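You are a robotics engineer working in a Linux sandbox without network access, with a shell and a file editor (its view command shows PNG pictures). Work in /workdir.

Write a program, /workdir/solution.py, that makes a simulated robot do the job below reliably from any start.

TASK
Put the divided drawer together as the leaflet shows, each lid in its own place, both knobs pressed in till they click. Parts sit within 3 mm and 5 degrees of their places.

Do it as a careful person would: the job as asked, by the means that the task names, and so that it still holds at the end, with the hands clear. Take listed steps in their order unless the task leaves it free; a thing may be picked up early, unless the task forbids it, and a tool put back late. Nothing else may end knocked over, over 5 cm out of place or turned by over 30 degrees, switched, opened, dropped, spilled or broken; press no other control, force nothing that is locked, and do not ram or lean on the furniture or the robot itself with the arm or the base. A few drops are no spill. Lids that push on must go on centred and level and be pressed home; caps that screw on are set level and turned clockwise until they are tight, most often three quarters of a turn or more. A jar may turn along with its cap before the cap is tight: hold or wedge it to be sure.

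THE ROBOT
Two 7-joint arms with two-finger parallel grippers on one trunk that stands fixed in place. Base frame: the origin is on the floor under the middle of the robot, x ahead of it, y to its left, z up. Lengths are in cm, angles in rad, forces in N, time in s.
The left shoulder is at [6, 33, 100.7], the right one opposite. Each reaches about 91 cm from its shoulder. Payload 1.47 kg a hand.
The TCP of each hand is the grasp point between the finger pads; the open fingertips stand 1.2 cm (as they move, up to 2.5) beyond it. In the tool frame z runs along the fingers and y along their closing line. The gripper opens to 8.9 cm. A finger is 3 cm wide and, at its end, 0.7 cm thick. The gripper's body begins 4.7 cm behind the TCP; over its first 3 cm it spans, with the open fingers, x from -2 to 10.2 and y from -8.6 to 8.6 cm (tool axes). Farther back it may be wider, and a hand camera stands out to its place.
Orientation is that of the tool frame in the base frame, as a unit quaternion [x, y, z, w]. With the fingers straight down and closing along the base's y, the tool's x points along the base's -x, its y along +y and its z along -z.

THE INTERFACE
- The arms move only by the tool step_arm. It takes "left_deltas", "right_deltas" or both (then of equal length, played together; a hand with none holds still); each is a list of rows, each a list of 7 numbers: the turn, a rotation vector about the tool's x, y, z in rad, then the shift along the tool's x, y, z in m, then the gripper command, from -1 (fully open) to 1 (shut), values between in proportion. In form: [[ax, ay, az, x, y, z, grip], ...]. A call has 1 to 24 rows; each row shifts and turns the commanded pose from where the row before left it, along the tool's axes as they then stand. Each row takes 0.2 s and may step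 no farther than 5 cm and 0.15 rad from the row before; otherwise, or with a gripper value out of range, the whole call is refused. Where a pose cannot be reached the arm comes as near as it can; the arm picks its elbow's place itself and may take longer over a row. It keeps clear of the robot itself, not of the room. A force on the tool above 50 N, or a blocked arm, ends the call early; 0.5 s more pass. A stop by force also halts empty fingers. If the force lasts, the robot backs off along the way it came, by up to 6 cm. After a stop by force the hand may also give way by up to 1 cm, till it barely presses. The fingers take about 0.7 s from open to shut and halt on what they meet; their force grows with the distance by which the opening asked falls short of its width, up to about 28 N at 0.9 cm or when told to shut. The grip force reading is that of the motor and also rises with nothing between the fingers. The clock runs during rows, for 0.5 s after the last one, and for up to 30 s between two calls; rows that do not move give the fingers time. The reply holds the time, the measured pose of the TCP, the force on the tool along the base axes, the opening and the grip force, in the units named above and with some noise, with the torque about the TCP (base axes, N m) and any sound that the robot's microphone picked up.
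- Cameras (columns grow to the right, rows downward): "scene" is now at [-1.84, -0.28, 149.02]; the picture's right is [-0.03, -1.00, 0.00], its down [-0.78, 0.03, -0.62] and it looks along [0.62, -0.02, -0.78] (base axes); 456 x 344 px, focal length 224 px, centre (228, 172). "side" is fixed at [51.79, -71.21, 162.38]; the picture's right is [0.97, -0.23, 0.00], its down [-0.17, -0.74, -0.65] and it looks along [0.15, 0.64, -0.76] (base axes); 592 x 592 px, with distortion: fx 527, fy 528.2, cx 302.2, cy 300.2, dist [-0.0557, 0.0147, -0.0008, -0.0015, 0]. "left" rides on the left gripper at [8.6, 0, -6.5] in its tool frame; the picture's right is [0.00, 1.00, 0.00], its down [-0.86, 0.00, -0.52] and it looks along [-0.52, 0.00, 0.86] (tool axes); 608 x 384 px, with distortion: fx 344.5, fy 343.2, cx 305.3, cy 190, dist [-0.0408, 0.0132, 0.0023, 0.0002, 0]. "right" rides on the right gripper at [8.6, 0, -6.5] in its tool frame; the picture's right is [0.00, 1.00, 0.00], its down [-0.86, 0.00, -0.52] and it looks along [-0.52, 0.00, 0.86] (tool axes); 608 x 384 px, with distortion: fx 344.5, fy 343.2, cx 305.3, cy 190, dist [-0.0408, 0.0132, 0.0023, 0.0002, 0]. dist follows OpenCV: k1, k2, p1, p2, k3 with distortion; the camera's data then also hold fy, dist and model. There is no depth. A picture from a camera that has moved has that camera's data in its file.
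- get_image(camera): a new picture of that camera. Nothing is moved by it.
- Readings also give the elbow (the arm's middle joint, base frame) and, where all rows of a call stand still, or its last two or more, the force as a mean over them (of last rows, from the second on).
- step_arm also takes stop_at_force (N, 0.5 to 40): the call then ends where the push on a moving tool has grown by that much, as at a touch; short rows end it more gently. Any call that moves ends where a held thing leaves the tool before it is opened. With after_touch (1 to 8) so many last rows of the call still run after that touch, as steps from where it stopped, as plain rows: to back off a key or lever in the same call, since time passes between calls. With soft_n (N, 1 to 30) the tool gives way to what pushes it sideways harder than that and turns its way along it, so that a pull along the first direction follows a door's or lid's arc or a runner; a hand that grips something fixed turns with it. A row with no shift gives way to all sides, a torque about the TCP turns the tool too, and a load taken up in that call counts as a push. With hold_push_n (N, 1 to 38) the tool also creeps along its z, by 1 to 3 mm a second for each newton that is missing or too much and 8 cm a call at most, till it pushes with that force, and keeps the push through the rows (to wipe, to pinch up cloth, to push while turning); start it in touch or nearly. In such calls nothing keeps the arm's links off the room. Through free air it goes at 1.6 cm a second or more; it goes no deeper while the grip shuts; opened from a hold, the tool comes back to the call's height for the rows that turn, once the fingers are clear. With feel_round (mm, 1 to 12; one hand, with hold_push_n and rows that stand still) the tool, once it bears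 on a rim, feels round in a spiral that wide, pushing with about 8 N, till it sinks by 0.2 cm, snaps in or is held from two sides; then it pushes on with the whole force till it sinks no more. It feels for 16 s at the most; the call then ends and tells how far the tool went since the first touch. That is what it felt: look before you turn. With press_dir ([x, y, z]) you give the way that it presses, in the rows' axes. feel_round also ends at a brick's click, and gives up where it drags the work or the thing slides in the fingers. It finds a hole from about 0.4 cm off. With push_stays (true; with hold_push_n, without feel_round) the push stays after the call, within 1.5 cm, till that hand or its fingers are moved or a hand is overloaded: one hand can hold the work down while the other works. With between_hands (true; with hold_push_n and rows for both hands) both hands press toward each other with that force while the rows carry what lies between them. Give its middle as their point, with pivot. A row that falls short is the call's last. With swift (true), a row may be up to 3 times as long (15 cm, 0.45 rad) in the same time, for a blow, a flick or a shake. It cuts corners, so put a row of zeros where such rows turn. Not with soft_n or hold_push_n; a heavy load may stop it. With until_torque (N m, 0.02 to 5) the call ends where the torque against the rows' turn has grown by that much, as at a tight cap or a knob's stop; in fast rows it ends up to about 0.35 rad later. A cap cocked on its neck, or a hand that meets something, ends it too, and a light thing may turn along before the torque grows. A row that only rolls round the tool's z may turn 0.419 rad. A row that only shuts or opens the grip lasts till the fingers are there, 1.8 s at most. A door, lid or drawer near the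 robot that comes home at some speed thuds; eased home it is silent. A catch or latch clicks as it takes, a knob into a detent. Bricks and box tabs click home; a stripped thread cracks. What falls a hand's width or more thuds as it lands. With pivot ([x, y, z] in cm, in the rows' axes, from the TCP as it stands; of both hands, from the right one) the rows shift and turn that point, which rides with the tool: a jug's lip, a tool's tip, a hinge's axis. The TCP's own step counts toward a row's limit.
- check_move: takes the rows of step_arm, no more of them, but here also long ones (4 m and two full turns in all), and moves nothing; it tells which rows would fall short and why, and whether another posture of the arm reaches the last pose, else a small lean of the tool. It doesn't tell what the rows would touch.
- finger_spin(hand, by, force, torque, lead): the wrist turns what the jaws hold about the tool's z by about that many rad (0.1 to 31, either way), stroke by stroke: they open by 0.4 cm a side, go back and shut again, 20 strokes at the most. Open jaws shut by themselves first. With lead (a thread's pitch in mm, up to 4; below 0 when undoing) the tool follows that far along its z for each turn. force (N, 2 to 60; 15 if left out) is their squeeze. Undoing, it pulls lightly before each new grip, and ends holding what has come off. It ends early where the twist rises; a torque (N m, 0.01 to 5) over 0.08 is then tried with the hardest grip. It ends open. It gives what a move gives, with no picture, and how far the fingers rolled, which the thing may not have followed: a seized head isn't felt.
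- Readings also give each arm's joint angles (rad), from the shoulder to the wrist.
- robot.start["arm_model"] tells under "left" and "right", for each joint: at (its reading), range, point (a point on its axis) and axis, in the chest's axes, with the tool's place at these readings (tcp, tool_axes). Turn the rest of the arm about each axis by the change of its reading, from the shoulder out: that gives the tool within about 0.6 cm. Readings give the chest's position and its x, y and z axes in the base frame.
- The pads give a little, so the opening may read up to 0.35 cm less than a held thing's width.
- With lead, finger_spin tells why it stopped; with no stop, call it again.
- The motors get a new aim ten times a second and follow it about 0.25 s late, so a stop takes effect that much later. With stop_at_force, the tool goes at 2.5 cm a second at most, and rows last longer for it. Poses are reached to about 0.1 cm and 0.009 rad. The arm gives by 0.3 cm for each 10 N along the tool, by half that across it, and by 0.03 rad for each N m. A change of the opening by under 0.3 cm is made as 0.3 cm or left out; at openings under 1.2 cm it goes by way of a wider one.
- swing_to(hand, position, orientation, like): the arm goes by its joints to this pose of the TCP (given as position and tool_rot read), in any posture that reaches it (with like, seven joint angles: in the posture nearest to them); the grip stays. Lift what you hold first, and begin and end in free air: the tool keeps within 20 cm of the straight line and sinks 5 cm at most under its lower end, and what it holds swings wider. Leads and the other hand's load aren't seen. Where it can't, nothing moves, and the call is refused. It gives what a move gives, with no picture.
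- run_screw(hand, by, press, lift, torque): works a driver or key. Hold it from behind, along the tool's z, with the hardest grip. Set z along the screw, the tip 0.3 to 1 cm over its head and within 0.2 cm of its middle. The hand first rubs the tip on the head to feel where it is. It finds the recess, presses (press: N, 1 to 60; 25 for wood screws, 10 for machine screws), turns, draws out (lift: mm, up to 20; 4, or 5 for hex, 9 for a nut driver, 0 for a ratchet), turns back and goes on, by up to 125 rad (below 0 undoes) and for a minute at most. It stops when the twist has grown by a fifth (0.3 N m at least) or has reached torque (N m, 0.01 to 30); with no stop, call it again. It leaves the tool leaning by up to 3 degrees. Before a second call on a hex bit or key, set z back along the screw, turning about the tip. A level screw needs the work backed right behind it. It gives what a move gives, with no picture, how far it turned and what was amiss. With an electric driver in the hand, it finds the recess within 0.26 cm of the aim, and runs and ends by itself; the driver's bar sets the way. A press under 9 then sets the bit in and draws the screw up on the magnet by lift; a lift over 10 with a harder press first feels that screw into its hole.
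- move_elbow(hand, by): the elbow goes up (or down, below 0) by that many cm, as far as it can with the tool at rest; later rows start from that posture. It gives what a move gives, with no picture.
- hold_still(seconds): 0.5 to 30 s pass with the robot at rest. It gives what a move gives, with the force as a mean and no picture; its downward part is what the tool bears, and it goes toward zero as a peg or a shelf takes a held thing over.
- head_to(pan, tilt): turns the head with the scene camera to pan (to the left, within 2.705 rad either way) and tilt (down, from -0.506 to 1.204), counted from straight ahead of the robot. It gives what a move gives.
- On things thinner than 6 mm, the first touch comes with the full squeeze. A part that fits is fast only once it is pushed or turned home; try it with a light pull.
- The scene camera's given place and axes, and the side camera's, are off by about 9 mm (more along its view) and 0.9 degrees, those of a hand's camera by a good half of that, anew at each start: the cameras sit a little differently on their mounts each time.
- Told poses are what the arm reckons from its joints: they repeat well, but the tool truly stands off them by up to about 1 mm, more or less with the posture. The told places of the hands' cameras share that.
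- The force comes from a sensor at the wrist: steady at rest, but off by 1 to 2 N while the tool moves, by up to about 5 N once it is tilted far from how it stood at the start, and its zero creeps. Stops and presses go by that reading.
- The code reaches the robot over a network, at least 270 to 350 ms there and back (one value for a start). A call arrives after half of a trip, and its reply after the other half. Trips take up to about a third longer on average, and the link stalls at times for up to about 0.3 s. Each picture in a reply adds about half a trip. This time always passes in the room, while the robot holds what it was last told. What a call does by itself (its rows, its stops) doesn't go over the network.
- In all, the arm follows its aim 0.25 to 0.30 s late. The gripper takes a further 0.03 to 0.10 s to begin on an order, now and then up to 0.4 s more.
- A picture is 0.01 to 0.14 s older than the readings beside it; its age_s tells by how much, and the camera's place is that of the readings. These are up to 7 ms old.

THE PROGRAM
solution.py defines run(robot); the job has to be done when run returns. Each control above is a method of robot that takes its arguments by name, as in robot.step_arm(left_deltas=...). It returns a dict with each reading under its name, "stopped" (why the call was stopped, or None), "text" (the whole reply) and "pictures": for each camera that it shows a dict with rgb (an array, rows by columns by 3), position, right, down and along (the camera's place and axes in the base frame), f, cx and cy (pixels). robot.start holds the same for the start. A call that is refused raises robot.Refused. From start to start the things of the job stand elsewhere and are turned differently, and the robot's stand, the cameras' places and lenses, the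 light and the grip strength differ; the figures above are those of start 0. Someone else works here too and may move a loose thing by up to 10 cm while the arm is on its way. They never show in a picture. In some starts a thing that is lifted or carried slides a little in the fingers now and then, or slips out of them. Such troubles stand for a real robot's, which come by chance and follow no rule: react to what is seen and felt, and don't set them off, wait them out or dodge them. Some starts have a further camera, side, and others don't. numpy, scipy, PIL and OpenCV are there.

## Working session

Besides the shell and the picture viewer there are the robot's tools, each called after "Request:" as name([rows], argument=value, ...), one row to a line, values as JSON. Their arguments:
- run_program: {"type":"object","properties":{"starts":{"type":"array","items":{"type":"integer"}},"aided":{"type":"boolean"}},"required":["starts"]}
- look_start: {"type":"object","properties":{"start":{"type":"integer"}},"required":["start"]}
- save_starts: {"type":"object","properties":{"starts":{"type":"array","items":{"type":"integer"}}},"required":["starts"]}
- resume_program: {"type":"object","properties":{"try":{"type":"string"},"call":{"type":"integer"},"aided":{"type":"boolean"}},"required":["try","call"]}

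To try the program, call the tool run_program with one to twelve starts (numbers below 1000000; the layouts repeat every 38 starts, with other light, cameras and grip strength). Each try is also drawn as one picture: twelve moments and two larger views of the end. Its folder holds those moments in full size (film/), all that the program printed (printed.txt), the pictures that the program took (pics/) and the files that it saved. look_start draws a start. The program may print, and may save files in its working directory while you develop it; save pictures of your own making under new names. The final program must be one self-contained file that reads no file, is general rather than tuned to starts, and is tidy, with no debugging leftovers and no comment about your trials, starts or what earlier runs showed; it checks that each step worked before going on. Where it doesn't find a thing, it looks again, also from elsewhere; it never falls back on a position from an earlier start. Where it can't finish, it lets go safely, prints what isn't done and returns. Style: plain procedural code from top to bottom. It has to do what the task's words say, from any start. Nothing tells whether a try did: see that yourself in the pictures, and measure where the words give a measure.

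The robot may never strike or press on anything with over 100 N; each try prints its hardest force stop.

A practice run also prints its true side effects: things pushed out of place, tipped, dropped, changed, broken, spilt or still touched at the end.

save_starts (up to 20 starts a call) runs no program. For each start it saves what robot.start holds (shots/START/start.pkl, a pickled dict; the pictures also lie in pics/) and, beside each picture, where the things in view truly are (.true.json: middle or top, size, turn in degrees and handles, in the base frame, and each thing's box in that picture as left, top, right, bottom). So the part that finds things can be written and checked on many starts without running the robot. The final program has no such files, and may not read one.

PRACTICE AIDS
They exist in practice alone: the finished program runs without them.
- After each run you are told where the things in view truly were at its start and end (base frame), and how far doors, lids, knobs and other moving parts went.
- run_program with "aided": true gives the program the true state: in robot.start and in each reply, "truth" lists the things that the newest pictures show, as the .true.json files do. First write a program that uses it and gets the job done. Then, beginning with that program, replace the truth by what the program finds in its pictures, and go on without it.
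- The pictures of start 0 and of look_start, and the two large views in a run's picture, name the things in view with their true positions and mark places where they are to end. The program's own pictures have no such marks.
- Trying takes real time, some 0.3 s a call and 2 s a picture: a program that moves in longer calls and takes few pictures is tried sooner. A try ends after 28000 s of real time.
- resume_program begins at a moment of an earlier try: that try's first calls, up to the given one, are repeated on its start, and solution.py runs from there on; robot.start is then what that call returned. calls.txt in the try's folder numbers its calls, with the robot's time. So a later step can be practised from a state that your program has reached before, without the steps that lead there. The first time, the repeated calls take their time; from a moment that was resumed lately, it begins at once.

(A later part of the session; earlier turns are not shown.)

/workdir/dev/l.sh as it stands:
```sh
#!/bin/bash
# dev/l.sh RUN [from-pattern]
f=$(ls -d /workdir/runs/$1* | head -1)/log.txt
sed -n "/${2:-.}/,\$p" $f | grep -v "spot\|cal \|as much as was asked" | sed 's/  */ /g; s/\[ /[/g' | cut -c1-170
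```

```bash
cd /workdir && cat src/60_handling.py
```

```text
# ---------------------------------------------------------------- taking and carrying

def nudge(hand, *offsets, pace=0.15, rest=2, **options):
    """Shifts the tool by each of the offsets (base axes) from where it is, whatever it bears on."""
    return move(hand, *[shift(*offset) @ tool(hand) for offset in offsets], pace=pace, rest=rest, **options)


def touch(hand, offset, push=3.0, pace=0.15):
    """Moves by the offset until something pushes back. Tells whether it did."""
    stopped = nudge(hand, offset, pace=pace, rest=0, stop_at_force=push)
    if stopped and "left the tool" in stopped:
        raise Setback("the part left the fingers")
    return bool(stopped)


def pinch(width, tips, yaw=0.0, tilt=0.0):
    """The tool's pose with the middle of its fingertips at `tips`."""
    return shift(*tips) @ pointing(yaw, tilt) @ shift(z=-fingertip(width))


def grasps_of(thing):
    """The width to grip, and ways to grip as (cost, tool pose in the thing's frame)."""
    model = thing["model"]
    if "lid" in thing["name"]:
        return PEG, [(tilt / 6 + 0.3 * (yaw % 90 > 0), turn(z=yaw) @ pinch(
            PEG, [0.025 * tilt, 0, LID_TOP + 0.25 + 1.55 * np.sin(np.radians(tilt))], 0, tilt))
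            for yaw in range(0, 360, 15) for tilt in (0, 10, 18, 26, 34, 42)]
    if "knob" in thing["name"]:
        return KNOB, [(tilt / 6 + abs(lean) / 20, turn(x=lean) @ pinch(KNOB, [-0.1, 0, 0], 0, tilt) @ shift(z=1.1))
                      for tilt in (6, 12, 20, 28) for lean in (0, 15, 30, -15)]
    width, top = thickness(model), model["high"][2]
    middle = (model["low"][0] + model["high"][0]) / 2 * ("side" in thing["name"])
    return width, [(abs(tilt) / 8 + abs(along) / 2 + 3.3 - depth,
                    pinch(width, [middle + along, 0, top - depth / 2], yaw, tilt) @ shift(z=depth / 2))
                   for yaw in (0, 180) for tilt in (0, 8, 15, 22, 30, -8, -15, -22, -30)
                   for along in (0, -2.5, 2.5) for depth in (3.3, 2.5, 1.8)]


def plan_grasp(thing, goals, rise):
    """The easiest (cost, hand, grasp, goal) that can take the thing, raise it and set it at one of the goals."""
    width, grasps = grasps_of(thing)
    here, options = place(thing), []
    for hand, (cost, grasp), goal in itertools.product(free_hands(), grasps, goals):
        spare = min(reach_left(hand, shift(z=z) @ T @ grasp) for T, z in ((here, 0), (here, 3), (goal, 0), (goal, rise)))
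        if spare > 0:
            cost += max(0, 2 - spare) + max(abs(roll(hand, T @ grasp)) for T in (here, goal)) / 120
            options.append((cost, hand, grasp, goal))
    for option in sorted(options, key=lambda option: option[0])[:150]:
        _, _, grasp, goal = option
        if room(here @ grasp, width + 1.6, [thing]) > 0.1 and room(goal @ grasp, width + 0.8, [thing]) > 0.08:
            return option
    return None


def play_of(thing):
    """How far a thing may be off along and about its own axes, where it rests or is held."""
    held = thing["parent"] in HANDS
    if "knob" in thing["name"]:
        return [0.08, 0.04, 0.02, 0.01, 1.5, 0.5] if held else [0.03, 0.03, 0.01, 0.01, 0.2, 0.3]
    if "lid" in thing["name"]:
        return [0.2, 0.2, 0.15, 1.5, 1.5, 5] if held else ON_TABLE
    if held:
        return [0.1, 0.04, 0.01, 0.03, 0.03, 0.03]
    return [0.4, 0.2, 0.05, 0.4, 0.1, 0.5]


def is_board(thing):
    return "lid" not in thing["name"] and "knob" not in thing["name"]


def level(T, z):
    return shift(T[0, 3], T[1, 3], z) @ turn(z=heading(T))


def centred(T, thing):
    """A pose in the tool's frame, as the flat pads square it up."""
    if "lid" not in thing["name"]:
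        across = T[:3, 1] * np.sign(T[1, 1])
        axis = np.cross(across, [0, 1, 0]) if is_board(thing) else np.cross(T[:3, 0], T[:3, 0] * [1, 0, 1])
        T = pose(rotation(axis) @ T[:3, :3], T[:3, 3])
    return shift(y=-T[1, 3]) @ T


def fit_in_hand(view, thing, T, reaches=(3, 2)):
    """Fits a held thing near a pose in the tool's frame: how well it then agrees with the picture, and its pose."""
    copy = body(thing["name"], thing["model"], T, thing["parent"])
    play = [0.03, 0.03, 0.06, 0.03, 0.15, 0.1] if is_board(thing) else play_of(thing)
    fit([view], [copy], [copy], [(copy, play)], reaches)
    return copy["detail"], copy["T"]


def follow_slide(view, thing):
    """Tells whether a held thing has sunk in the fingers since it was last seen, and if so notes by how much."""
    last, down = thing["seen in hand"], -view["hands"][thing["parent"]][2, :3]
    tries = [fit_in_hand(view, thing, shift(*(drop * down)) @ last) for drop in np.arange(0, 1.3, 0.12)]
    quality, T = max(tries, key=lambda entry: entry[0] - 0.08 * distance(entry[1], last))
    sunk = (T - last)[:3, 3] @ down
    note("  in hand", round(tries[0][0], 2), round(quality, 2), sunk)
    if quality < tries[0][0] + 0.12 or sunk < 0.22:
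        return False
    note("SLID", thing["name"], tw(inverse(last) @ T))
    thing["T"], thing["seen in hand"] = shift(*(sunk * down)) @ thing["T"], T
    return True


def way_out(thing):
    """The shifts that free a thing from what holds it."""
    T = place(thing)
    if "knob" in thing["name"]:
        return [apply(turn(y=-3, z=heading(T)), [-2, 0, 0])]
    if "side" in thing["name"] and thing.get("astray"):
        outward = 1.2 * np.sign(thing["home"][1, 3]) * T[:3, 1]
        return [outward, outward + [0, 0, 2.4]]
    return [[0, 0, 6.4 if thing.get("astray") else 2.4]]


def take(hand, thing, grasp):
    """Grips the thing, after a last look at it from just above."""
    width, stand = grasps_of(thing)[0], thing["parent"]
    set_opening(hand, OPEN)
    travel(hand, lifted(hand, shift(z=5) @ place(thing) @ grasp, 0))
    before = place(thing)
    free = [(thing, play_of(thing))]
    if stand is job.things["holder"]:
        stand["rest"] = level(stand["T"], TABLE)
        free.append((stand, [1, 1, 0.01, 0.02, 0.02, 2]))
    refine([look(hand)], [mover for mover, _ in free], free, (8, 5, 3, 2))
    note("take", thing["name"], hand, tw(inverse(before) @ place(thing)), thing["support"], thing["detail"], thing["seen"])
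    thing["missing"] = True
    if thing["support"] < 0.5:
        raise Setback(f"the {thing['name']} is not where it was")
    target, thing["origin"] = place(thing) @ grasp, (stand, thing["T"])
    set_opening(hand, width + 1.6)
    go(hand, target @ shift(z=-3.5), rest=1)
    if move(hand, target, pace=0.5, stop_at_force=6):
        move(hand, target @ shift(z=-4), pace=1)
        raise Setback(f"the fingers met something at the {thing['name']}")
    set_opening(hand, 0)
    play(hand, [], rest=2)
    note("gripped", opening(hand), job.reading[hand + "_grasp_force"], force(hand))
    if abs(opening(hand) - width) > 0.35:
        set_opening(hand, width + 1.6)
        move(hand, target @ shift(z=-4), pace=1)
        raise Setback(f"the fingers did not close on the {thing['name']}")
    thing["T"], thing["parent"] = centred(inverse(tool(hand)) @ place(thing), thing), hand
    _, thing["seen in hand"] = fit_in_hand(look(hand), thing, thing["T"], (7, 4, 3, 2))
    note("  first", _, tw(inverse(thing["T"]) @ thing["seen in hand"]))
    way = way_out(thing)
    thing["missing"] = thing["astray"] = False
    thing.pop("rest", None)
    if nudge(hand, *way, pace=0.4, rest=0, stop_at_force=15):
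        raise Setback(f"the {thing['name']} does not come free")


def let_go(hand, parent=None):
    """Opens the fingers a little and draws them back, clear of the thing."""
    thing = held_by(hand)
    thing["T"], thing["parent"] = (inverse(place(parent)) if parent else np.eye(4)) @ place(thing), parent
    set_opening(hand, grasps_of(thing)[0] + 0.9)
    back = tool(hand) @ shift(z=-5)
    if move(hand, back, pace=0.8):
        move(hand, back, pace=0.8)
    set_opening(hand, OPEN)


def is_same(found, thing):
    """Whether a lid that was spotted has the wood of this one."""
    return "lid" not in thing["name"] or min(lids(), key=lambda lid: np.linalg.norm(lid["colour"] - found["colour"])) is thing


def find_again(thing, kind):
    """Looks for a lid or the bottom where it last lay, and then all over the table."""
    last = place(thing)[:3, 3] * [1, 1, 0] + [0, 0, TABLE]
    hand = job.busy if job.busy in free_hands() and np.linalg.norm(last - SHOULDERS[job.busy]) < 75 else nearer_hand(last)
    nearby = ((view, last) for yaw in (0, 45) for view in look_at(hand, last, 36, bearing(hand, last) / 2 + yaw))
    for view, target in itertools.chain(nearby, table_views()):
        found = [other for other in spot_things(view, kind, target, 18, thing) if is_same(other, thing)]
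        if found:
            thing["T"], thing["parent"] = min(found, key=lambda other: distance(other["T"], place(thing)))["T"], None
            thing["missing"] = False
            return
    raise Setback(f"the {thing['name']} was not found")


# ---------------------------------------------------------------- step 1: the bottom

def drawer_site():
    """Where the drawer is built: between the knobs' holder and the left rack, with its front to the robot."""
    holder, rack = job.things["holder"], job.things["left rack"]
    left, right = rack["T"][1, 3] + rack["model"]["low"][1], holder["T"][1, 3] + holder["model"]["high"][1]
    return shift(holder["T"][0, 3] + 4.5, (left + right) / 2 + 0.3, TABLE)


def work_area():
    return body("work area", solid([box((-13, 20), (-15.3, 15.3), (0, 7))], spacing=1.0), drawer_site())


def move_lid_aside(lid):
    """Sets a lid down on a free spot outside the work area, as near to the drawer as may be."""
    site, holder = drawer_site(), job.things["holder"]["T"]
    left, right = (job.things[hand + " rack"]["T"][1, 3] for hand in HANDS)
    spots = grid(holder[0, 3] + np.array([-1.5, 14]), (right - 21, left + 17.5), TABLE, 1.5)
    obstacles = others(lid) + [work_area()]
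    for spot in sorted(spots, key=lambda spot: np.linalg.norm((spot - site[:3, 3]) * [2, 1, 0])):
        if gap(lid["model"], shift(*spot), obstacles) > 2.0:
            plan = plan_grasp(lid, [shift(*spot) @ turn(z=yaw) for yaw in (0, 90, 180, 270)], 3)
            if plan:
                break
    else:
        raise Setback(f"there is no room to set the {lid['name']} aside")
    _, hand, grasp, goal = plan
    note("aside", lid["name"], hand, tw(goal), plan[0])
    take(hand, lid, grasp)
    travel(hand, shift(z=0.8) @ goal @ inverse(lid["T"]))
    touch(hand, [0, 0, -1.3])
    let_go(hand)
    find_again(lid, "lid")


def bottom_fits(poses, margin=0.5):
    """Whether the bottom, led through the poses, stays on the table and clear of everything else."""
    bottom = job.things["bottom"]
    edge, rest = drawer_site()[0, 3] - 15, others(bottom)
    margin = min(margin, gap(bottom["model"], bottom["T"], rest) - 0.1)
    edge = min(edge, apply(bottom["T"], bottom["model"]["corners"])[:, 0].min() - 0.1)
    return all(apply(T, bottom["model"]["corners"])[:, 0].min() > edge and gap(bottom["model"], T, rest) > margin
               for T in reversed(poses))


def plan_stroke(poses, contacts, margin):
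    """The easiest (hand, tool pose in the bottom's frame) among the contacts that can go through the poses."""
    options = []
    for hand, (cost, contact) in itertools.product(free_hands(), contacts):
        spare = min(reach_left(hand, T @ contact) for T in (poses[0], poses[-1], shift(z=3) @ poses[0]))
        if spare > 0:
            options.append((cost + max(0, 3 - spare) + 0.5 * (hand != job.busy), hand, contact))
    for _, hand, contact in sorted(options, key=lambda option: option[0])[:12]:
        if all(gap(gripper_at(OPEN), T @ contact, others(job.things["bottom"])) > margin for T in poses[::2] + poses[-1:]):
            return hand, contact
    return None


def plan_drag(goal):
    """A drag of the bottom in a straight line, with the open fingers pressed on its top."""
    start = job.things["bottom"]["T"]
    poses = [start] + line(start, pose(start[:3, :3], goal), 2.0)
    contacts = [(tilt / 8 + np.hypot(x, y) / 4 + abs(wrap(yaw)) / 90, shift(x, y) @ turn(z=yaw - heading(start)) @
                 pinch(OPEN, [0, 0, FLOOR + 1.55 * np.sin(np.radians(tilt))], 0, tilt))
                for x, y in ((0, 0), (0, 6), (0, -6)) for yaw in range(-90, 91, 30) for tilt in (0, 12, 24, 36)]
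    stroke = bottom_fits(poses, 0.2) and plan_stroke(poses, contacts, 0.5)
    return stroke and (*stroke, poses)


def plan_turn(start, angle):
    """A turn of the bottom, with the open fingers pushing near one end of a long edge."""
    for side in (1, -1):
        pivot = shift(y=-21 * side * np.sign(angle))
        poses = [start @ pivot @ turn(z=a) @ inverse(pivot) for a in np.linspace(0, angle, int(abs(angle) / 2.5) + 2)]
        tips = [side * (BOTTOM_HALF[0] + 1.5), 7 * side * np.sign(angle), 0.35]
        contacts = [(0, pinch(OPEN, tips, yaw)) for yaw in (0, 180)]
        stroke = plan_stroke([start @ shift(x=0.7 * side)] + poses, contacts, 0.4)
        if stroke and bottom_fits(poses[::2] + poses[-1:]):
            yield (*stroke, [start @ shift(x=0.7 * side)] + poses)


def drag_bottom(hand, contact, poses):
    travel(hand, shift(z=1) @ poses[0] @ contact, rest=0)
    if not touch(hand, [0, 0, -1.6], 4, pace=0.2):
        raise Setback("the bottom is not where it was")
    play(hand, [], rest=3, hold_push_n=22)
    way = (poses[-1] - poses[0])[:3, 3]
    nudge(hand, way * (1 + 0.4 / np.linalg.norm(way)), pace=0.6, rest=1, hold_push_n=22)
    nudge(hand, [0, 0, 2], pace=0.7, rest=0)


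def push_bottom(hand, contact, poses):
    travel(hand, shift(z=1.5) @ poses[0] @ contact, rest=0)
    if move(hand, poses[0] @ contact, pace=0.3, stop_at_force=4):
        raise Setback("the bottom is not where it was")
    move(hand, *[T @ contact for T in poses[1:]], pace=0.6, rest=1, stop_at_force=12)
    move(hand, poses[-1] @ inverse(poses[1]) @ poses[0] @ contact, shift(z=2) @ tool(hand), pace=0.7)


def next_stroke(site):
    """The next push or drag that brings the bottom nearer to the site.

    It is turned the way that avoids its "barred" heading, at which the rack and the holder leave the least room.
    """
    bottom = job.things["bottom"]
    start, barred = bottom["T"], bottom.get("barred", -72)
    wanted = -((heading(start) - barred) % 180 + barred)
    if abs(wanted) > 2:
        middle = site[:3, 3] + [5, -1, 0]
        spots = sorted(around(middle, 6, TABLE, 2), key=lambda spot: np.linalg.norm(spot - start[:3, 3]))
        for most in (24, 16, 9, 5):
            angle = np.clip(wanted, -most, most)
            turns = list(plan_turn(start, angle)) or list(plan_turn(start, 0.65 * angle) if abs(angle) > 15 else [])
            if turns:
                return push_bottom, min(turns, key=lambda stroke: np.linalg.norm(stroke[2][-1][:3, 3] - middle))
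            for spot in spots:
                there = pose(start[:3, :3], spot)
                if distance(there, start) > 1.5 and bottom_fits([there], 1.0) and any(plan_turn(there, angle)):
                    drag = plan_drag(spot)
                    if drag:
                        return drag_bottom, drag
        if abs(wanted) > 15:
            bottom["barred"] = (heading(start) + 3 * np.sign(wanted)) % 180 - 180
    else:
        for goal in (site[:3, 3], site[:3, 3] + [6, 0, 0], [start[0, 3], site[1, 3], TABLE]):
            drag = np.linalg.norm(goal - start[:3, 3]) > 0.3 and plan_drag(goal)
            if drag:
                return drag_bottom, drag
    raise Setback("the bottom is hemmed in")


def lay_bottom():
    """Brings the bottom to the site, square to the racks, since it is too wide to be lifted."""
    bottom, site = job.things["bottom"], drawer_site()
    for lid in lids():
        if lid.get("missing"):
            find_again(lid, "lid")
        if gap(lid["model"], lid["T"], [work_area()]) < 0.3:
            move_lid_aside(lid)
    for _ in range(24):
        find_again(bottom, "bottom")
        bottom["T"] = level(bottom["T"], TABLE) @ turn(z=wrap(heading(bottom["T"]), 180) - heading(bottom["T"]))
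        note("bottom at", tw(inverse(site) @ bottom["T"]), "cpu", time.process_time() - DEV["t0"])
        if abs(heading(bottom["T"])) < 2.5 and (np.abs(bottom["T"][:2, 3] - site[:2, 3]) < [0.8, 0.6]).all():
            bottom["home"] = np.eye(4)
            return
        stroke, plan = next_stroke(site)
        note("stroke", stroke.__name__, plan[0], tw(inverse(site) @ plan[2][-1]))
        stroke(*plan)
        bottom["T"] = plan[2][-1]
    raise Setback("the bottom could not be brought to its place")
```

```bash
cd /workdir && cat src/70_assembly.py src/90_run.py
```

```text
# ---------------------------------------------------------------- measuring the drawer
# A part that is in the drawer rides on the bottom, and has its "home" in the bottom's frame.

SIDES, ENDS = ("left side", "right side"), ("front", "back")
CLEAR = WALL_TOP + 1.6
RIMS = dict(back=[WALL_TOP], front=[TAIL_TOP, FLOOR], long=[WALL_TOP], short=[WALL_TOP, FLOOR + DIVIDER_HEIGHT])


def drawer_parts():
    return [job.things["bottom"]] + riders(job.things["bottom"])


def is_placed(thing):
    return thing["parent"] is not None and thing["parent"] is job.things.get("bottom") and not thing.get("astray")


def seat(home, host_names):
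    """Where a part belongs, going by the parts that are to hold it."""
    hosts = [job.things[name] for name in host_names]
    if len(hosts) == 1:
        return place(hosts[0]) @ inverse(hosts[0]["home"]) @ home
    spots = [[apply(inverse(host["home"]), home[:3, 3])[0], 0, host["model"]["high"][2]] for host in hosts]
    meant = np.array([apply(host["home"], spot) for host, spot in zip(hosts, spots)])
    found = np.array([apply(place(host), spot) for host, spot in zip(hosts, spots)])
    angles = [np.degrees(np.arctan2(*(pair[1] - pair[0])[1::-1])) for pair in (meant, found)]
    return shift(*found.mean(0)) @ turn(z=angles[1] - angles[0]) @ shift(*-meant.mean(0)) @ home


def drawer_play():
    bottom, *parts = drawer_parts()
    bottom["rest"] = level(bottom["T"], TABLE)
    return [(bottom, [0.5, 0.5, 0.15, 0.15, 0.15, 1.5])] + [(part, [0.12, 0.12, 0.02, 0.15, 0.05, 0.4]) for part in parts]


def drawer_support():
    parts = drawer_parts()
    return sum(part["support"] * part["seen"] for part in parts) / (sum(part["seen"] for part in parts) + 10)


def drawer_views(hand, away):
    """Looks at the drawer from one side after the other."""
    centre = apply(job.things["bottom"]["T"], [MIDDLE, 0, 4])
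    for yaw, lean in ((0, -15), (50, 5), (-50, -20), (0, 15)):
        yield from look_at(hand, centre, away, bearing(hand, centre) / 2 + yaw, lean)


def find_drawer():
    """Finds the drawer anew by the tops of its boards, in case it has been shifted."""
    bottom, *parts = drawer_parts()
    last, boards = level(bottom["T"], TABLE), [part for part in parts if is_board(part)]
    outlines = [face_outline(board["model"], board["T"], 8) for board in boards[:6]]
    outlines += [face_outline(bottom["model"])] * (len(boards) < 3)
    for view in drawer_views(nearer_hand(last[:3, 3]), 38):
        spots, yaws = around(last[:3, 3], 11, TABLE, 0.3), heading(last) + np.arange(-18, 19, 1.5)
        for _, bottom["T"] in search(view, outlines, spots, yaws, count=2):
            refine([view], drawer_parts(), drawer_play(), (6, 4, 3, 2))
            note("find drawer", _, tw(inverse(last) @ bottom["T"]), drawer_support())
            if drawer_support() > 0.7:
                return
        bottom["T"] = last
    raise Setback("the drawer was not found")


def sighting_pose(hand, target, spot):
    """A pose over the drawer, turned like the target, from which the camera sees the spot past the held part."""
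    aside = np.sign(target[:3, 1] @ (SHOULDERS[hand] - target[:3, 3]))
    T = lifted(hand, target, CLEAR)
    eye, ray = apply(T, CAMERA_MOUNT[:3, 3]), T[:3, :3] @ [-0.4, -0.3 * aside, 1]
    return lifted(hand, shift(*(spot - eye - ray * (spot - eye)[2] / ray[2])) @ T, CLEAR)


def sight(hand, goal, spots):
    """Measures the drawer and the held part together, with the tool turned as it will be at the goal.

    Most errors of the camera and the arm then cancel.
    """
    thing, views = held_by(hand), []
    spots = sorted(apply(goal, spots), key=lambda spot: np.linalg.norm(spot - tool(hand)[:3, 3]))
    for _ in range(8):
        travel(hand, sighting_pose(hand, goal @ inverse(thing["T"]), spots[len(views)]), CLEAR, rest=3)
        views.append(look(hand))
        if follow_slide(views[-1], thing):
            views = []
        if len(views) == len(spots):
            break
    else:
        raise Setback(f"the {thing['name']} keeps sliding in the fingers")
    before = [part["T"] for part in drawer_parts() + [thing]]
    free = [(thing, play_of(thing)), (job.mounts[hand], [0.003] * 3 + [0.005, 0.005, 0.1])]
    refine(views, drawer_parts() + [thing], drawer_play() + free, (9, 5, 3, 2))
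    note("  sight", drawer_support(), tw(inverse(before[0]) @ drawer_parts()[0]["T"]), "held", tw(inverse(before[-1]) @ thing["T"]), thing["support"])
    if drawer_support() < 0.55:
        raise Setback("the drawer is not where it was")


def home_in_frame(thing):
    """A part's home, shifted as far as the other boards stand off theirs."""
    offsets = [(part["T"] - part["home"])[:3, 3] for part in drawer_parts()[1:] if is_board(part) and part is not thing]
    return shift(*np.mean(offsets or [np.zeros(3)], 0)) @ thing["home"]


def is_home(thing):
    """Whether the thing was seen with both ends of its top at their places."""
    low, high = thing["model"]["low"], thing["model"]["high"]
    top = np.array([[low[0], 0, high[2]], [high[0], 0, high[2]]])
    off = apply(inverse(home_in_frame(thing)) @ thing["T"], top) - top
    note("  inspect", thing["name"], np.round(off[0], 2), np.round(off[1], 2), thing["support"], thing["seen"], drawer_support(), tw(job.things["bottom"]["T"])[[0, 1, 5]])
    return thing["support"] > 0.55 and (np.abs(off) < [0.9 if "knob" in thing["name"] else 0.5, 0.45, 0.27]).all()


def inspect(hand, thing):
    """Checks on a part that was just put in; if it is not at home, it counts as astray."""
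    views = []
    spread = [0.1, 0.1, 0.4, 0.3, 1, 0.5] if is_board(thing) else [0.3, 0.3, 0.02, 0.3, 0.3, 2]
    for view in itertools.islice(drawer_views(hand, 30), 3):
        views.append(view)
        thing["T"] = thing["rest"] = home_in_frame(thing)
        free = [entry for entry in drawer_play() if entry[0] is not thing] + [(thing, spread)]
        refine(views, drawer_parts(), free, (9, 5, 3, 2))
        if is_home(thing):
            thing["rest"] = thing["home"]
            return
    del thing["rest"]
    thing["astray"], thing["missing"] = True, thing["support"] < 0.55
    raise Setback(f"the {thing['name']} does not sit in its place")


# ---------------------------------------------------------------- closing the joints

def load(hand):
    """The force and the torque (N cm) on the tool, along the base's axes."""
    return np.r_[force(hand), 100 * np.array(job.reading[hand + "_wrist_torque"])]


def hover(hand, goal):
    """Brings the held part to the goal in free air, and makes sure that it has not slid on the way."""
    thing = held_by(hand)
    for _ in range(3):
        travel(hand, goal @ inverse(thing["T"]), CLEAR, rest=3)
        if not follow_slide(look(hand), thing):
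            return
    raise Setback(f"the {thing['name']} keeps sliding in the fingers")


def slide_on(hand, goal):
    """Stands a side on the table next to the bottom and slides its groove over the bottom's tongue."""
    thing = held_by(hand)
    inward = -np.sign(thing["home"][1, 3]) * goal[:3, 1] * [1, 1, 0]
    goal = goal @ shift(x=-0.1)
    hover(hand, shift(*(-0.9 * inward + [0, 0, 1.0])) @ goal)
    target = goal @ inverse(thing["T"])
    if not touch(hand, [0, 0, -1.9], 7) or tool(hand)[2, 3] - target[2, 3] > 0.8:
        raise Setback(f"the {thing['name']} does not stand on the table")
    note("  on table", tw(inverse(target) @ tool(hand)), load(hand))
    nudge(hand, 1.2 * inward, 1.0 * inward, pace=0.12)
    note("  slid", tw(inverse(target) @ tool(hand)), load(hand))


def sweep(hand, goal, push, tries):
    """Rubs a board that rests on a rim to and fro, across and then along, so that it drops in.

    If it bears on one end only, that end is swung about the other one.
    """
    start, half, width = tool(hand), held_by(hand)["model"]["high"][0], 0.24 + 0.07 * tries
    bears = apply(inverse(goal), start[:3, 3])[0] - push[3:] @ goal[:3, 1] / max(push[2], 1.0)
    note("    bears", bears)
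    if abs(bears) > 0.45 * half:
        pivot = goal @ shift(x=-np.sign(bears) * half)
        across = [pivot @ turn(z=np.degrees(side * width / (2 * half))) @ inverse(pivot) @ start for side in (1, -1)]
    else:
        across = [shift(*(side * width * goal[:3, 1])) @ start for side in (1, -1)]
    along = [shift(*(side * width * goal[:3, 0])) @ start for side in (1, -1)]
    if tries % 3 == 2:
        way = [start, across[0], along[0], across[1], along[1], across[0], start]
    else:
        way = [start, across[0], start, across[1], start, along[0], start, along[1], start]
    play(hand, [between(a, b, share) for a, b in zip(way, way[1:]) for share in (0.5, 1)], rest=3)


def slide_down(hand, goal):
    """Lowers a board into its grooves, in short steps where its foot passes a rim.

    A few newtons on one end would turn a long board in the fingers, so each step is felt at rest.
    """
    thing = held_by(hand)
    rises = [rim - thing["home"][2, 3] for rim in RIMS[thing["name"].split()[0]]]
    if thing["name"] == "front":
        hover(hand, shift(*(-0.25 * goal[:3, 1] + [0, 0, WALL_TOP + 0.7])) @ goal)
        above = shift(z=rises[0] + 0.5) @ goal @ inverse(thing["T"])
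        go(hand, shift(*(-0.25 * goal[:3, 1])) @ above, above, pace=0.2, rest=3, stop_at_force=6)
    else:
        hover(hand, shift(z=rises[0] + 0.8) @ goal)
    note("  over", tw(inverse(goal) @ place(thing)))
    free, stuck_at, tries = load(hand), np.inf, 0
    for _ in range(80):
        height, push = place(thing)[2, 3] - goal[2, 3], load(hand) - free
        if push[2] > 2 or np.linalg.norm(push[3:5]) > 14: note("  step", tw(inverse(goal) @ place(thing)), push)
        if push[2] < 3.5 and np.linalg.norm(push[3:5]) < 17:
            rise = max([rise for rise in rises if rise < height + 0.5] + [0])
            if height > rise + 1.1:
                touch(hand, [0, 0, rise + 0.7 - height], 5, pace=0.25)
                play(hand, [], rest=2)
            else:
                nudge(hand, [0, 0, -0.17], rest=3)
            continue
        tries, stuck_at = tries + 1 if stuck_at - height < 0.3 else 0, height
        if height < 0.3 or height < 0.85 and tries == 2:
            return
        if tries == 6:
            break
        sweep(hand, goal, push, tries)
    raise Setback(f"the {thing['name']} does not go down its grooves")


def set_lid(hand, goal):
    thing = held_by(hand)
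    hover(hand, shift(z=1.6) @ goal)
    landed = touch(hand, [0, 0, -2.3], 5)
    follow_slide(look(hand), thing)
    note("  lid", tw(inverse(goal) @ place(thing)), load(hand))
    if not landed or place(thing)[2, 3] > goal[2, 3] + 0.35:
        raise Setback(f"the {thing['name']} does not go into its cell")


def set_knob(hand, goal):
    """Slips a knob's peg into its hole; it goes in more easily than the drawer slides on the table.

    The last push shifts the drawer a little, which also brings the front up against the bottom.
    """
    knob, inward = held_by(hand), goal[:3, 0]
    knob["tries"] = knob.get("tries", -1) + 1
    aim = [(0, 0), (0, 0.17), (0, -0.17), (0.17, 0), (-0.17, 0)][knob["tries"] % 5]
    hover(hand, goal @ shift(-2.0, *aim))
    target = goal @ shift(0, *aim) @ inverse(knob["T"])
    go(hand, shift(*(-1.45 * inward)) @ target, pace=0.2, rest=3)
    free, pushes = force(hand), []
    for depth in (-0.95, -0.7, -0.45, 0.7):
        move(hand, shift(*(depth * inward)) @ target, pace=0.12, rest=3)
        pushes.append((free - force(hand)) @ inward)
        note("  knob", tw(inverse(goal) @ place(knob)), force(hand) - free)
        if len(pushes) == 3 and min(pushes[1:]) > 1.9:
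            break
    if len(pushes) == 3 or pushes[3] < min(pushes[1:3]) + 1.0:
        nudge(hand, -2.2 * inward, pace=0.3, rest=0)
        raise Setback(f"the {knob['name']} misses its hole")
    job.things["bottom"]["T"] = shift(*(0.6 * inward)) @ job.things["bottom"]["T"]


def press_knob(knob):
    """Squeezes a knob till it clicks, with one finger on its head and the other inside the drawer.

    The fingers close a little behind its middle, so that they never draw the front off the bottom.
    """
    span = KNOB_COLLAR - KNOB_END + FRONT_WALL
    tips = apply(seat(knob["home"], ["front"]), [KNOB_END + span / 2 + 0.25, 0, -1.0])
    yaw = heading(job.things["bottom"]["T"])
    hand, target = max(((hand, pinch(span, tips, yaw + side)) for hand in free_hands() for side in (90, -90)),
                       key=lambda option: min(reach_left(*option), 8) + (option[0] == job.busy))
    set_opening(hand, span + 2.6)
    travel(hand, target)
    heard = []
    for width in (span + 0.8, span + 0.3, 0):
        set_opening(hand, width)
        heard.append(job.reading.get("heard"))
        play(hand, [], rest=3)
        heard.append(job.reading.get("heard"))
        note("  squeeze", width, opening(hand), job.reading[hand + "_grasp_force"], force(hand), str(heard))
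    set_opening(hand, span + 1.4)
    nudge(hand, [0, 0, 6], pace=1, rest=0)
    set_opening(hand, OPEN)
    if not any(sound in str(heard) for sound in ("snap", "click")):
        raise Setback(f"the {knob['name']} has not clicked")


# ---------------------------------------------------------------- putting the parts in

def steps():
    """The leaflet's steps 2 to 8: the parts, their homes in the drawer and the parts that hold them.

    A short divider that neither arm can carry all the way changes hands in the nearest column.
    """
    yield ["left side"], [shift(MIDDLE, (INNER_WIDTH + WALL) / 2)], ["bottom"]
    yield ["right side"], [shift(MIDDLE, -(INNER_WIDTH + WALL) / 2)], ["bottom"]
    yield ["back"], [shift(MIDDLE + (INNER_DEPTH + WALL) / 2, 0, FLOOR) @ turn(z=90)], SIDES
    yield ["front"], [shift(MIDDLE - (INNER_DEPTH + FRONT_WALL) / 2) @ turn(z=-90)], SIDES
    for _ in ROWS:
        yield (["long divider 1", "long divider 2"],
               [shift(MIDDLE + x, 0, FLOOR) @ turn(z=yaw) for x in ROWS for yaw in (90, -90)], SIDES)
    columns = [[shift(MIDDLE, y, FLOOR) @ turn(z=yaw) for yaw in (0, 180)] for y in COLUMNS[::-1]]
    for k, homes in enumerate(columns):
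        divider = job.things[f"short divider {k + 1}"]
        if not plan_grasp(divider, [seat(home, ENDS) for home in homes], 7):
            yield [divider["name"]], columns[-1], ENDS
            divider["astray"] = True
        yield [divider["name"]], homes, ENDS
    for name, y in (("maple lid", 0), ("walnut lid", PITCH), ("cherry lid", -PITCH)):
        yield [name], [shift(MIDDLE, y, FLOOR + DIVIDER_HEIGHT - LID_PLUG) @ turn(z=yaw) for yaw in range(0, 360, 90)], SIDES
    face = MIDDLE - INNER_DEPTH / 2 - FRONT_WALL
    for _ in KNOBS:
        yield KNOBS, [shift(face - KNOB_COLLAR, y, HOLE_HEIGHT) for y in (PITCH, -PITCH)], ["front"]


def find_part(thing):
    if "lid" in thing["name"]:
        return find_again(thing, "lid")
    if thing["parent"] is None:
        raise Setback(f"the {thing['name']} is lost")


def fetch(things, homes, hosts):
    """Takes the handiest of the parts, and gives it the handiest of the homes that are still free."""
    homes = [home for home in homes if all(distance(home, part["home"]) > 1 for part in drawer_parts() if is_placed(part))]
    goals = [seat(home, hosts) for home in homes]
    things = [thing for thing in things if thing.get("astray") or thing.get("missing")] or things
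    for thing in things:
        if thing.get("missing"):
            find_part(thing)
    plans = [(plan, thing) for thing in things for plan in [plan_grasp(thing, goals, 7)] if plan]
    if not plans:
        if "lid" in things[0]["name"]:
            move_lid_aside(things[0])
        raise Setback(f"the {things[0]['name']} is out of reach")
    (_, hand, grasp, goal), thing = min(plans, key=lambda entry: entry[0][0])
    thing["home"] = next(home for home, other in zip(homes, goals) if other is goal)
    note("PUT", thing["name"], hand, _, tw(grasp), tw(thing["home"]))
    if job.busy == hand:
        park(hand)
    take(hand, thing, grasp)
    return thing


def put_in(names, homes, hosts):
    """Puts one of the named parts in its place and returns it. It may be in a hand from an earlier try."""
    bottom = job.things["bottom"]
    things = [job.things[name] for name in names if not is_placed(job.things[name])]
    thing = next((thing for thing in things if thing["parent"] in HANDS), None) or fetch(things, homes, hosts)
    hand, name, low, high = thing["parent"], thing["name"], thing["model"]["low"], thing["model"]["high"]
    if "side" in name:
        spots, close = [[0, 0, FLOOR]], slide_on
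    elif "lid" in name:
        spots, close = [[0, 0, 0]], set_lid
    elif "knob" in name:
        spots, close = [[KNOB_TIP, 0, WALL_TOP - HOLE_HEIGHT]], set_knob
    else:
        spots, close = [[low[0], 0, high[2]], [high[0], 0, high[2]]], slide_down
    sight(hand, seat(thing["home"], hosts), spots)
    close(hand, seat(thing["home"], hosts))
    let_go(hand, bottom)
    inspect(hand, thing)
    return thing


# ---------------------------------------------------------------- the job

def begin(robot):
    job.__dict__.clear()
    job.robot, job.reading, job.busy = robot, robot.start, None
    job.grips = {hand: -1.0 for hand in HANDS}
    job.mounts = {hand: dict(body("mount", None, np.eye(4)), rest=np.eye(4)) for hand in HANDS}
    job.offsets = {hand: [] for hand in HANDS}
    job.models, job.grippers, job.things = make_models(), {}, {}


def back_off():
    """Lifts the working hand slowly out of what it was doing, sees if it still holds its part, and parks it."""
    hand = job.busy
    if hand is None:
        return
    rise = TABLE + CLEAR - lowest(hand, tool(hand))
    if rise > 0:
        nudge(hand, [0, 0, rise], pace=0.5, rest=0, stop_at_force=20)
    thing = held_by(hand)
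    if thing and opening(hand) < 0.3:
        thing["T"], thing["parent"], thing["missing"] = level(place(thing), TABLE), None, True
    if not held_by(hand):
        set_opening(hand, OPEN)
    park(hand)


def recover():
    back_off()
    if "home" in job.things.get("bottom", {}):
        if len(drawer_parts()) > 1:
            find_drawer()
        else:
            lay_bottom()


def insist(step, *arguments):
    """Does a step; after a setback, backs off, finds the drawer anew and tries again."""
    for attempt in range(6):
        try:
            if attempt:
                recover()
            return step(*arguments)
        except Setback as setback:
            note("SETBACK", setback)
            trouble = setback
    raise trouble


def put_back(hand):
    """Returns a held part to where it was taken from."""
    thing = held_by(hand)
    stand, T = thing["origin"]
    target = (place(stand) if stand else np.eye(4)) @ T @ inverse(thing["T"])
    travel(hand, shift(*way_out(thing)[-1]) @ target)
    move(hand, target, pace=0.2, stop_at_force=6)
    let_go(hand)
    park(hand)


def give_up(trouble):
    left = [name for name, thing in job.things.items() if name not in ("bottom", "holder", "leaflet") and "rack" not in name
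            and (not is_placed(thing) or "knob" in name and not thing.get("clicked"))]
    print(f"Not finished: {trouble}. Not in place: {', '.join(left) or 'all parts'}.")
    try:
        back_off()
        for hand in HANDS:
            if held_by(hand):
                put_back(hand)
    except (Setback, job.robot.Refused) as setback:
        print(f"The hands could not be cleared: {setback}.")


def build():
    for hand in HANDS:
        insist(unwind, hand)
    for hand in HANDS:
        insist(find_rack, hand)
    insist(find_leaflet)
    for hand in HANDS:
        insist(calibrate, hand)
    insist(find_loose_parts)
    checkpoint("survey")
    insist(lay_bottom)
    checkpoint("bottom")
    for step in steps():
        thing = insist(put_in, *step)
        if thing["name"] in KNOBS:
            insist(press_knob, thing)
            thing["clicked"] = True
        checkpoint(f"s{len(drawer_parts()) - 2}")
    insist(back_off)


def run(robot):
    begin(robot)
    try:
        build()
        print("The drawer is put together.")
    except (Setback, robot.Refused) as trouble:
        give_up(trouble)
```

```bash
cd /workdir && ls runs | tail -16; for s in 95 112; do echo == $s; dev/l.sh 024_start$s | head -40; done; ls runs/024_start95
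```

```text
022_start20
023_start38
023_start50
023_start54
024_start106
024_start110
024_start112
024_start76
024_start81
024_start84
024_start85
024_start89
024_start92
024_start95
024_start96
024_start98
== 95
[5] rack left [60. 32. 74.] (np.float64(0.5083529321309568), array([73. , 33. , 74. , 0. , 0. , -1.5]))
[7] rack left [72. 32. 74.] (np.float64(0.47648553885565703), array([72.1, 33.9, 74. , 0. , 0. , 4.5]))
[9] rack left [45. 32. 74.] (np.float64(0.4648098402129046), array([61.3, 33.9, 74. , 0. , 0. , -3. ]))
[11] rack left [62. 50. 74.] (np.float64(0.6220255644991476), array([70.8, 34.8, 74. , 0. , 0. , -3. ]))
[13] rack left [70.8 34.8 74. ] (np.float64(0.46990106072990984), array([72.1, 34. , 74. , 0. , 0. , 4.5]))
[15] rack left [62. 15. 74.] (np.float64(0.6248045759954415), array([70.2, 32.2, 74. , 0. , 0. , 3. ]))
[17] rack left [70.2 32.2 74. ] (np.float64(0.4629395883115828), array([69.7, 34.1, 74. , 0. , 0. , 4.5]))
[17] SETBACK the left rack was not found
[22] rack left [60. 32. 74.] (np.float64(0.497750412584444), array([73., 33., 74., 0., 0., 3.]))
[24] rack left [72. 32. 74.] (np.float64(0.4677234402863311), array([71.5, 33.9, 74. , 0. , 0. , 4.5]))
[26] rack left [45. 32. 74.] (np.float64(0.4638377964864227), array([61.3, 33.9, 74. , 0. , 0. , -4.5]))
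[28] rack left [62. 50. 74.] (np.float64(0.5936611703158697), array([71.4, 34.8, 74. , 0. , 0. , -4.5]))
[30] rack left [62. 15. 74.] (np.float64(0.6090011651750061), array([70.2, 32.2, 74. , 0. , 0. , 3. ]))
[32] rack left [70.2 32.2 74. ] (np.float64(0.47017192923846124), array([69.7, 34.1, 74. , 0. , 0. , 4.5]))
[32] SETBACK the left rack was not found
[37] rack left [60. 32. 74.] (np.float64(0.5204170660767409), array([73. , 33. , 74. , 0. , 0. , -1.5]))
[39] rack left [72. 32. 74.] (np.float64(0.4672889421596942), array([72.1, 33.9, 74. , 0. , 0. , 4.5]))
[41] rack left [45. 32. 74.] (np.float64(0.4761855188771931), array([61.6, 33.9, 74. , 0. , 0. , -4.5]))
[43] rack left [62. 50. 74.] (np.float64(0.5899926837048292), array([70.8, 34.8, 74. , 0. , 0. , -3. ]))
[45] rack left [62. 15. 74.] (np.float64(0.5945558402174682), array([70.8, 32.2, 74. , 0. , 0. , 0. ]))
[45] SETBACK the left rack was not found
[50] rack left [60. 32. 74.] (np.float64(0.5606538449744225), array([78.1, 33.3, 74. , 0. , 0. , 0. ]))
[52] rack left [72. 32. 74.] (np.float64(0.455570075548917), array([73. , 33. , 74. , 0. , 0. , -1.5]))
[54] rack left [45. 32. 74.] (np.float64(0.47293422534650637), array([61.6, 33.9, 74. , 0. , 0. , -4.5]))
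[56] rack left [62. 50. 74.] (np.float64(0.5917669270828688), array([70.8, 35.1, 74. , 0. , 0. , 0. ]))
[58] rack left [62. 15. 74.] (np.float64(0.5920151474922861), array([69.9, 32.2, 74. , 0. , 0. , 3. ]))
[58] SETBACK the left rack was not found
[63] rack left [60. 32. 74.] (np.float64(0.5174166325707049), array([71.5, 32.7, 74. , 0. , 0. , 4.5]))
[65] rack left [72. 32. 74.] (np.float64(0.449099287411117), array([70.9, 33.9, 74. , 0. , 0. , 4.5]))
[67] rack left [45. 32. 74.] (np.float64(0.46840067199734464), array([61. , 33.9, 74. , 0. , 0. , -3. ]))
[69] rack left [62. 50. 74.] (np.float64(0.5973626479115773), array([71.4, 34.8, 74. , 0. , 0. , -4.5]))
[71] rack left [62. 15. 74.] (np.float64(0.5941288297250502), array([70.8, 32.2, 74. , 0. , 0. , 0. ]))
[71] SETBACK the left rack was not found
[76] rack left [60. 32. 74.] (np.float64(0.5082145354273755), array([73. , 33. , 74. , 0. , 0. , -1.5]))
[78] rack left [72. 32. 74.] (np.float64(0.4622299109816661), array([72.1, 33.9, 74. , 0. , 0. , 4.5]))
[80] rack left [45. 32. 74.] (np.float64(0.4636135319109322), array([61.3, 33.9, 74. , 0. , 0. , -4.5]))
[82] rack left [62. 50. 74.] (np.float64(0.5901547985594819), array([71.1, 35.4, 74. , 0. , 0. , 0. ]))
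[84] rack left [62. 15. 74.] (np.float64(0.6181181870384215), array([70.8, 32.5, 74. , 0. , 0. , 0. ]))
[86] rack left [70.8 32.5 74. ] (np.float64(0.47315633901419646), array([66.7, 34.1, 74. , 0. , 0. , -4.5]))
[86] SETBACK the left rack was not found
== 112
[5] rack left [60. 32. 74.] (np.float64(0.6918963276457979), array([71.5, 43.2, 74. , 0. , 0. , 6. ]))
[7] rack left [71.5 43.2 74. ] (np.float64(0.7362129867360128), array([72.2, 43.9, 74. , 0. , 0. , 0. ]))
[7] fitted [72.081 44.051 73.047 0.43 -0.448 0.466] [0.801 0.682 0.858 0.827 0.913]
[11] rack right [60. -32. 74.] (np.float64(0.6499411125998701), array([74.8, -21.1, 74. , 0. , 0. , 6. ]))
[13] rack right [74.8 -21.1 74. ] (np.float64(0.5969507090902436), array([76.7, -20.1, 74. , 0. , 0. , 0. ]))
[15] rack right [72. -32. 74.] (np.float64(0.670197994852155), array([74.8, -20.8, 74. , 0. , 0. , 1.5]))
[17] rack right [74.8 -20.8 74. ] (np.float64(0.6361690180885042), array([71.6, -20.1, 74. , 0. , 0. , 0. ]))
[19] rack right [71.6 -20.1 74. ] (np.float64(0.6354293501470984), array([71.7, -20.3, 74. , 0. , 0. , 1.5]))
[21] rack right [45. -32. 74.] (np.float64(0.3311505703355768), array([65.2, -21.1, 74. , 0. , 0. , 1.5]))
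[23] rack right [62. -50. 74.] (np.float64(0.6258464233253375), array([73.8, -24.4, 74. , 0. , 0. , -3. ]))
[25] rack right [73.8 -24.4 74. ] (np.float64(0.6467437621394123), array([74.5, -20.7, 74. , 0. , 0. , -4.5]))
[27] rack right [74.5 -20.7 74. ] (np.float64(0.5775278081759005), array([75.8, -20.9, 74. , 0. , 0. , 4.5]))
[29] rack right [62. -15. 74.] (np.float64(0.6535858438781229), array([75. , -19.7, 74. , 0. , 0. , -4.5]))
[31] rack right [75. -19.7 74. ] (np.float64(0.6329773310830139), array([71.5, -20.2, 74. , 0. , 0. , 0. ]))
[33] rack right [71.5 -20.2 74. ] (np.float64(0.6468410816432646), array([71.6, -20.1, 74. , 0. , 0. , 0. ]))
[33] SETBACK the right rack was not found
[38] rack right [60. -32. 74.] (np.float64(0.6813526824506028), array([74.5, -20.8, 74. , 0. , 0. , 6. ]))
[40] rack right [74.5 -20.8 74. ] (np.float64(0.6259172884988345), array([74.6, -20.7, 74. , 0. , 0. , -4.5]))
[42] rack right [74.6 -20.7 74. ] (np.float64(0.6114110614026607), array([76.8, -20.3, 74. , 0. , 0. , 1.5]))
[44] rack right [72. -32. 74.] (np.float64(0.7021788636765137), array([74.8, -20.8, 74. , 0. , 0. , 3. ]))
[46] rack right [74.8 -20.8 74. ] (np.float64(0.625165351571131), array([71.6, -20.1, 74. , 0. , 0. , 0. ]))
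[48] rack right [71.6 -20.1 74. ] (np.float64(0.610612192885963), array([75. , -20.9, 74. , 0. , 0. , 4.5]))
[50] rack right [45. -32. 74.] (np.float64(0.3147308845223818), array([66.4, -16.9, 74. , 0. , 0. , -6. ]))
[52] rack right [62. -50. 74.] (np.float64(0.6346345474378956), array([73.8, -24.4, 74. , 0. , 0. , -3. ]))
[54] rack right [73.8 -24.4 74. ] (np.float64(0.6325260177632646), array([75.1, -20.7, 74. , 0. , 0. , -4.5]))
[56] rack right [75.1 -20.7 74. ] (np.float64(0.5987155439819921), array([76.4, -20.3, 74. , 0. , 0. , -1.5]))
[58] rack right [62. -15. 74.] (np.float64(0.6407969209000787), array([75. , -19.7, 74. , 0. , 0. , -6. ]))
[60] rack right [75. -19.7 74. ] (np.float64(0.6450128226373469), array([71.5, -20.2, 74. , 0. , 0. , 0. ]))
[62] rack right [71.5 -20.2 74. ] (np.float64(0.6539731790477432), array([71.6, -20.1, 74. , 0. , 0. , 0. ]))
[62] SETBACK the right rack was not found
[67] rack right [60. -32. 74.] (np.float64(0.6676593075381589), array([74.2, -20.8, 74. , 0. , 0. , -3. ]))
[69] rack right [74.2 -20.8 74. ] (np.float64(0.6282179365880991), array([71.6, -20.1, 74. , 0. , 0. , 0. ]))
[71] rack right [71.6 -20.1 74. ] (np.float64(0.5983645868382075), array([75. , -20.9, 74. , 0. , 0. , 4.5]))
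[73] rack right [72. -32. 74.] (np.float64(0.6624480747984163), array([74.8, -21.1, 74. , 0. , 0. , 0. ]))
[75] rack right [74.8 -21.1 74. ] (np.float64(0.6146959126060192), array([74.6, -20.7, 74. , 0. , 0. , -4.5]))
[77] rack right [74.6 -20.7 74. ] (np.float64(0.5592252834154386), array([72. , -15.8, 74. , 0. , 0. , 0. ]))
[79] rack right [45. -32. 74.] (np.float64(0.3321159528149153), array([65.8, -20.8, 74. , 0. , 0. , -1.5]))
[81] rack right [62. -50. 74.] (np.float64(0.634445717599868), array([73.8, -24.4, 74. , 0. , 0. , -3. ]))
[83] rack right [73.8 -24.4 74. ] (np.float64(0.6394404440687902), array([74.5, -20.7, 74. , 0. , 0. , -4.5]))
[85] rack right [74.5 -20.7 74. ] (np.float64(0.5660706116864543), array([75.2, -20.9, 74. , 0. , 0. , 4.5]))
calls.txt
film
film.png
joints.txt
log.txt
pics
printed.txt
solution.py
view005.pkl
view007.pkl
view009.pkl
view011.pkl
view013.pkl
view015.pkl
view017.pkl
view022.pkl
view024.pkl
view026.pkl
view028.pkl
view030.pkl
view032.pkl
view037.pkl
view039.pkl
view041.pkl
view043.pkl
view045.pkl
view050.pkl
view052.pkl
view054.pkl
view056.pkl
view058.pkl
view063.pkl
view065.pkl
view067.pkl
view069.pkl
view071.pkl
view076.pkl
view078.pkl
view080.pkl
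view082.pkl
view084.pkl
view086.pkl
```

```bash
cd /workdir && ls runs/024_start95/pics | head; cat dev/off.py dev/vis.py; cat dev/mont.py
```

```text
000_left.json
000_left.png
000_right.json
000_right.png
000_scene.json
000_scene.png
000_side.json
000_side.png
007_left.json
007_left.png
import sys,glob,json,pickle,time
from PIL import Image
exec(open('/workdir/dev/vis.py').read())
exec(open('/workdir/dev/hook.py').read().replace("pickle.dump(dict(hand","(dict(hand"))
DEV['out']=sys.stdout
class R_: start={}; Refused=Exception
begin(R_())
def rundir(run): return glob.glob(f'/workdir/runs/{run}*')[0]
def views_in(run): return sorted(int(f.split('view')[-1][:-4]) for f in glob.glob(rundir(run)+'/view*.pkl'))
def set_hands(hands,op=None):
    r=dict(job.reading)
    for h,T in hands.items():
        r[h+'_position']=T[:3,3]; r[h+'_tool_rot']=Rotation.from_matrix(T[:3,:3]).as_quat(); r[h+'_gripper_width']=8.88
    if op: r[op[0]+'_gripper_width']=op[1]
    job.reading=r
def load_view(run,n,state=False):
    d=pickle.load(open(rundir(run)+f'/view{n:03d}.pkl','rb')); h=d['hand']
    f=[g[:-5] for g in sorted(glob.glob(rundir(run)+f'/pics/*_{h}.json')) if np.abs(np.array(json.load(open(g))['position'])-d['told'][:3,3]).max()<1e-3]
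    f=f[min(len(f)-1,sum(1 for m in views_in(run) if m<n and len(f)>1 and np.abs(pickle.load(open(rundir(run)+f'/view{m:03d}.pkl','rb'))['told'][:3,3]-d['told'][:3,3]).max()<1e-3))]
    pic=json.load(open(f+'.json')); pic['rgb']=np.array(Image.open(f+'.png').convert('RGB'))
    set_hands(d['hands'],(h,d['opening']))
    if state:
        job.things={}; job.mounts[h]['T']=d['mount']
        for name,(T,p) in d['things'].items():
            m=None
            if 'rack' in name:
                half,slots=RACKS[name.split()[0]]; m=rack_model([(y,thickness(model_for(k))) for k,y,_ in slots],half)
            add(name,T,p,m)
        for t in job.things.values():
            if t['parent'] and t['parent'] not in HANDS: t['parent']=job.things[t['parent']]
    v=make_view(pic,job.mounts[h],d['hands'],h,[body('fingers',gripper_at(d['opening'])['fingers'],np.eye(4),h)])
    v['hands']=d['hands']
    if state and 'error' in d: v['error']['T']=d['error']
    return v
def overlay(run,ns,cols=2,scale=1.2,out='/workdir/v/a.png'):
    ims=[]
    for n in ns:
        v=load_view(run,n,True); T=list(job.things.values()); im=draw(v,T,T,scale); cv2.putText(im,str(n),(4,16),0,.6,(255,255,0),2); ims.append(im)
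    save(ims,cols,out)
import glob,pickle,time
for f in sorted(glob.glob('/workdir/src/*.py')): exec(compile(open(f).read(),f,'exec'))
np.set_printoptions(precision=3, suppress=True, linewidth=170)
def tw(T): t=to_twist(T); return np.r_[t[:3],np.degrees(t[3:])]
def draw(view,targets,things,scale=2,crop=None,matches=None):
    im=cv2.resize(view['rgb'],None,fx=scale,fy=scale,interpolation=cv2.INTER_CUBIC)
    for e in match(view,targets,things,3):
        mis,_=match_rows(e,{}); ok=((np.abs(mis)<1.0)&(e['weights']>0.1)).any(1)
        px=project(view,apply(seen_place(view,e['thing']),e['thing']['model']['points'][e['index']]))
        for p,o in zip(px,ok): cv2.circle(im,tuple(int(x) for x in np.round(((p+0.5)*scale-0.5)*16)),14,(0,255,0) if o else (255,0,255),-1,cv2.LINE_AA,4)
    if crop: im=im[int(crop[1]*scale):int(crop[3]*scale),int(crop[0]*scale):int(crop[2]*scale)]
    return im
def save(ims,cols,out):
    h=max(i.shape[0] for i in ims);w=max(i.shape[1] for i in ims)
    W=np.zeros((h*((len(ims)+cols-1)//cols),w*cols,3),'u1')
    for k,i in enumerate(ims): W[h*(k//cols):h*(k//cols)+i.shape[0],w*(k%cols):w*(k%cols)+i.shape[1]]=i
    cv2.imwrite(out,W[:,:,::-1])
import sys
from PIL import Image, ImageDraw
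def mont(files,out,cols=2,scale=1.0):
    ims=[Image.open(f).convert('RGB') for f in files]
    w=int(max(i.width for i in ims)*scale);h=int(max(i.height for i in ims)*scale)
    W=Image.new('RGB',(w*cols,h*((len(ims)+cols-1)//cols)))
    for k,(f,i) in enumerate(zip(files,ims)):
        i=i.resize((int(i.width*scale),int(i.height*scale)),Image.LANCZOS)
        ImageDraw.Draw(i).text((3,3),f.split('/')[-1],fill=(255,255,0))
        W.paste(i,(w*(k%cols),h*(k//cols)))
    W.save(out)
if __name__=='__main__':
    mont(sys.argv[4:],sys.argv[1],int(sys.argv[2]),float(sys.argv[3]))
```

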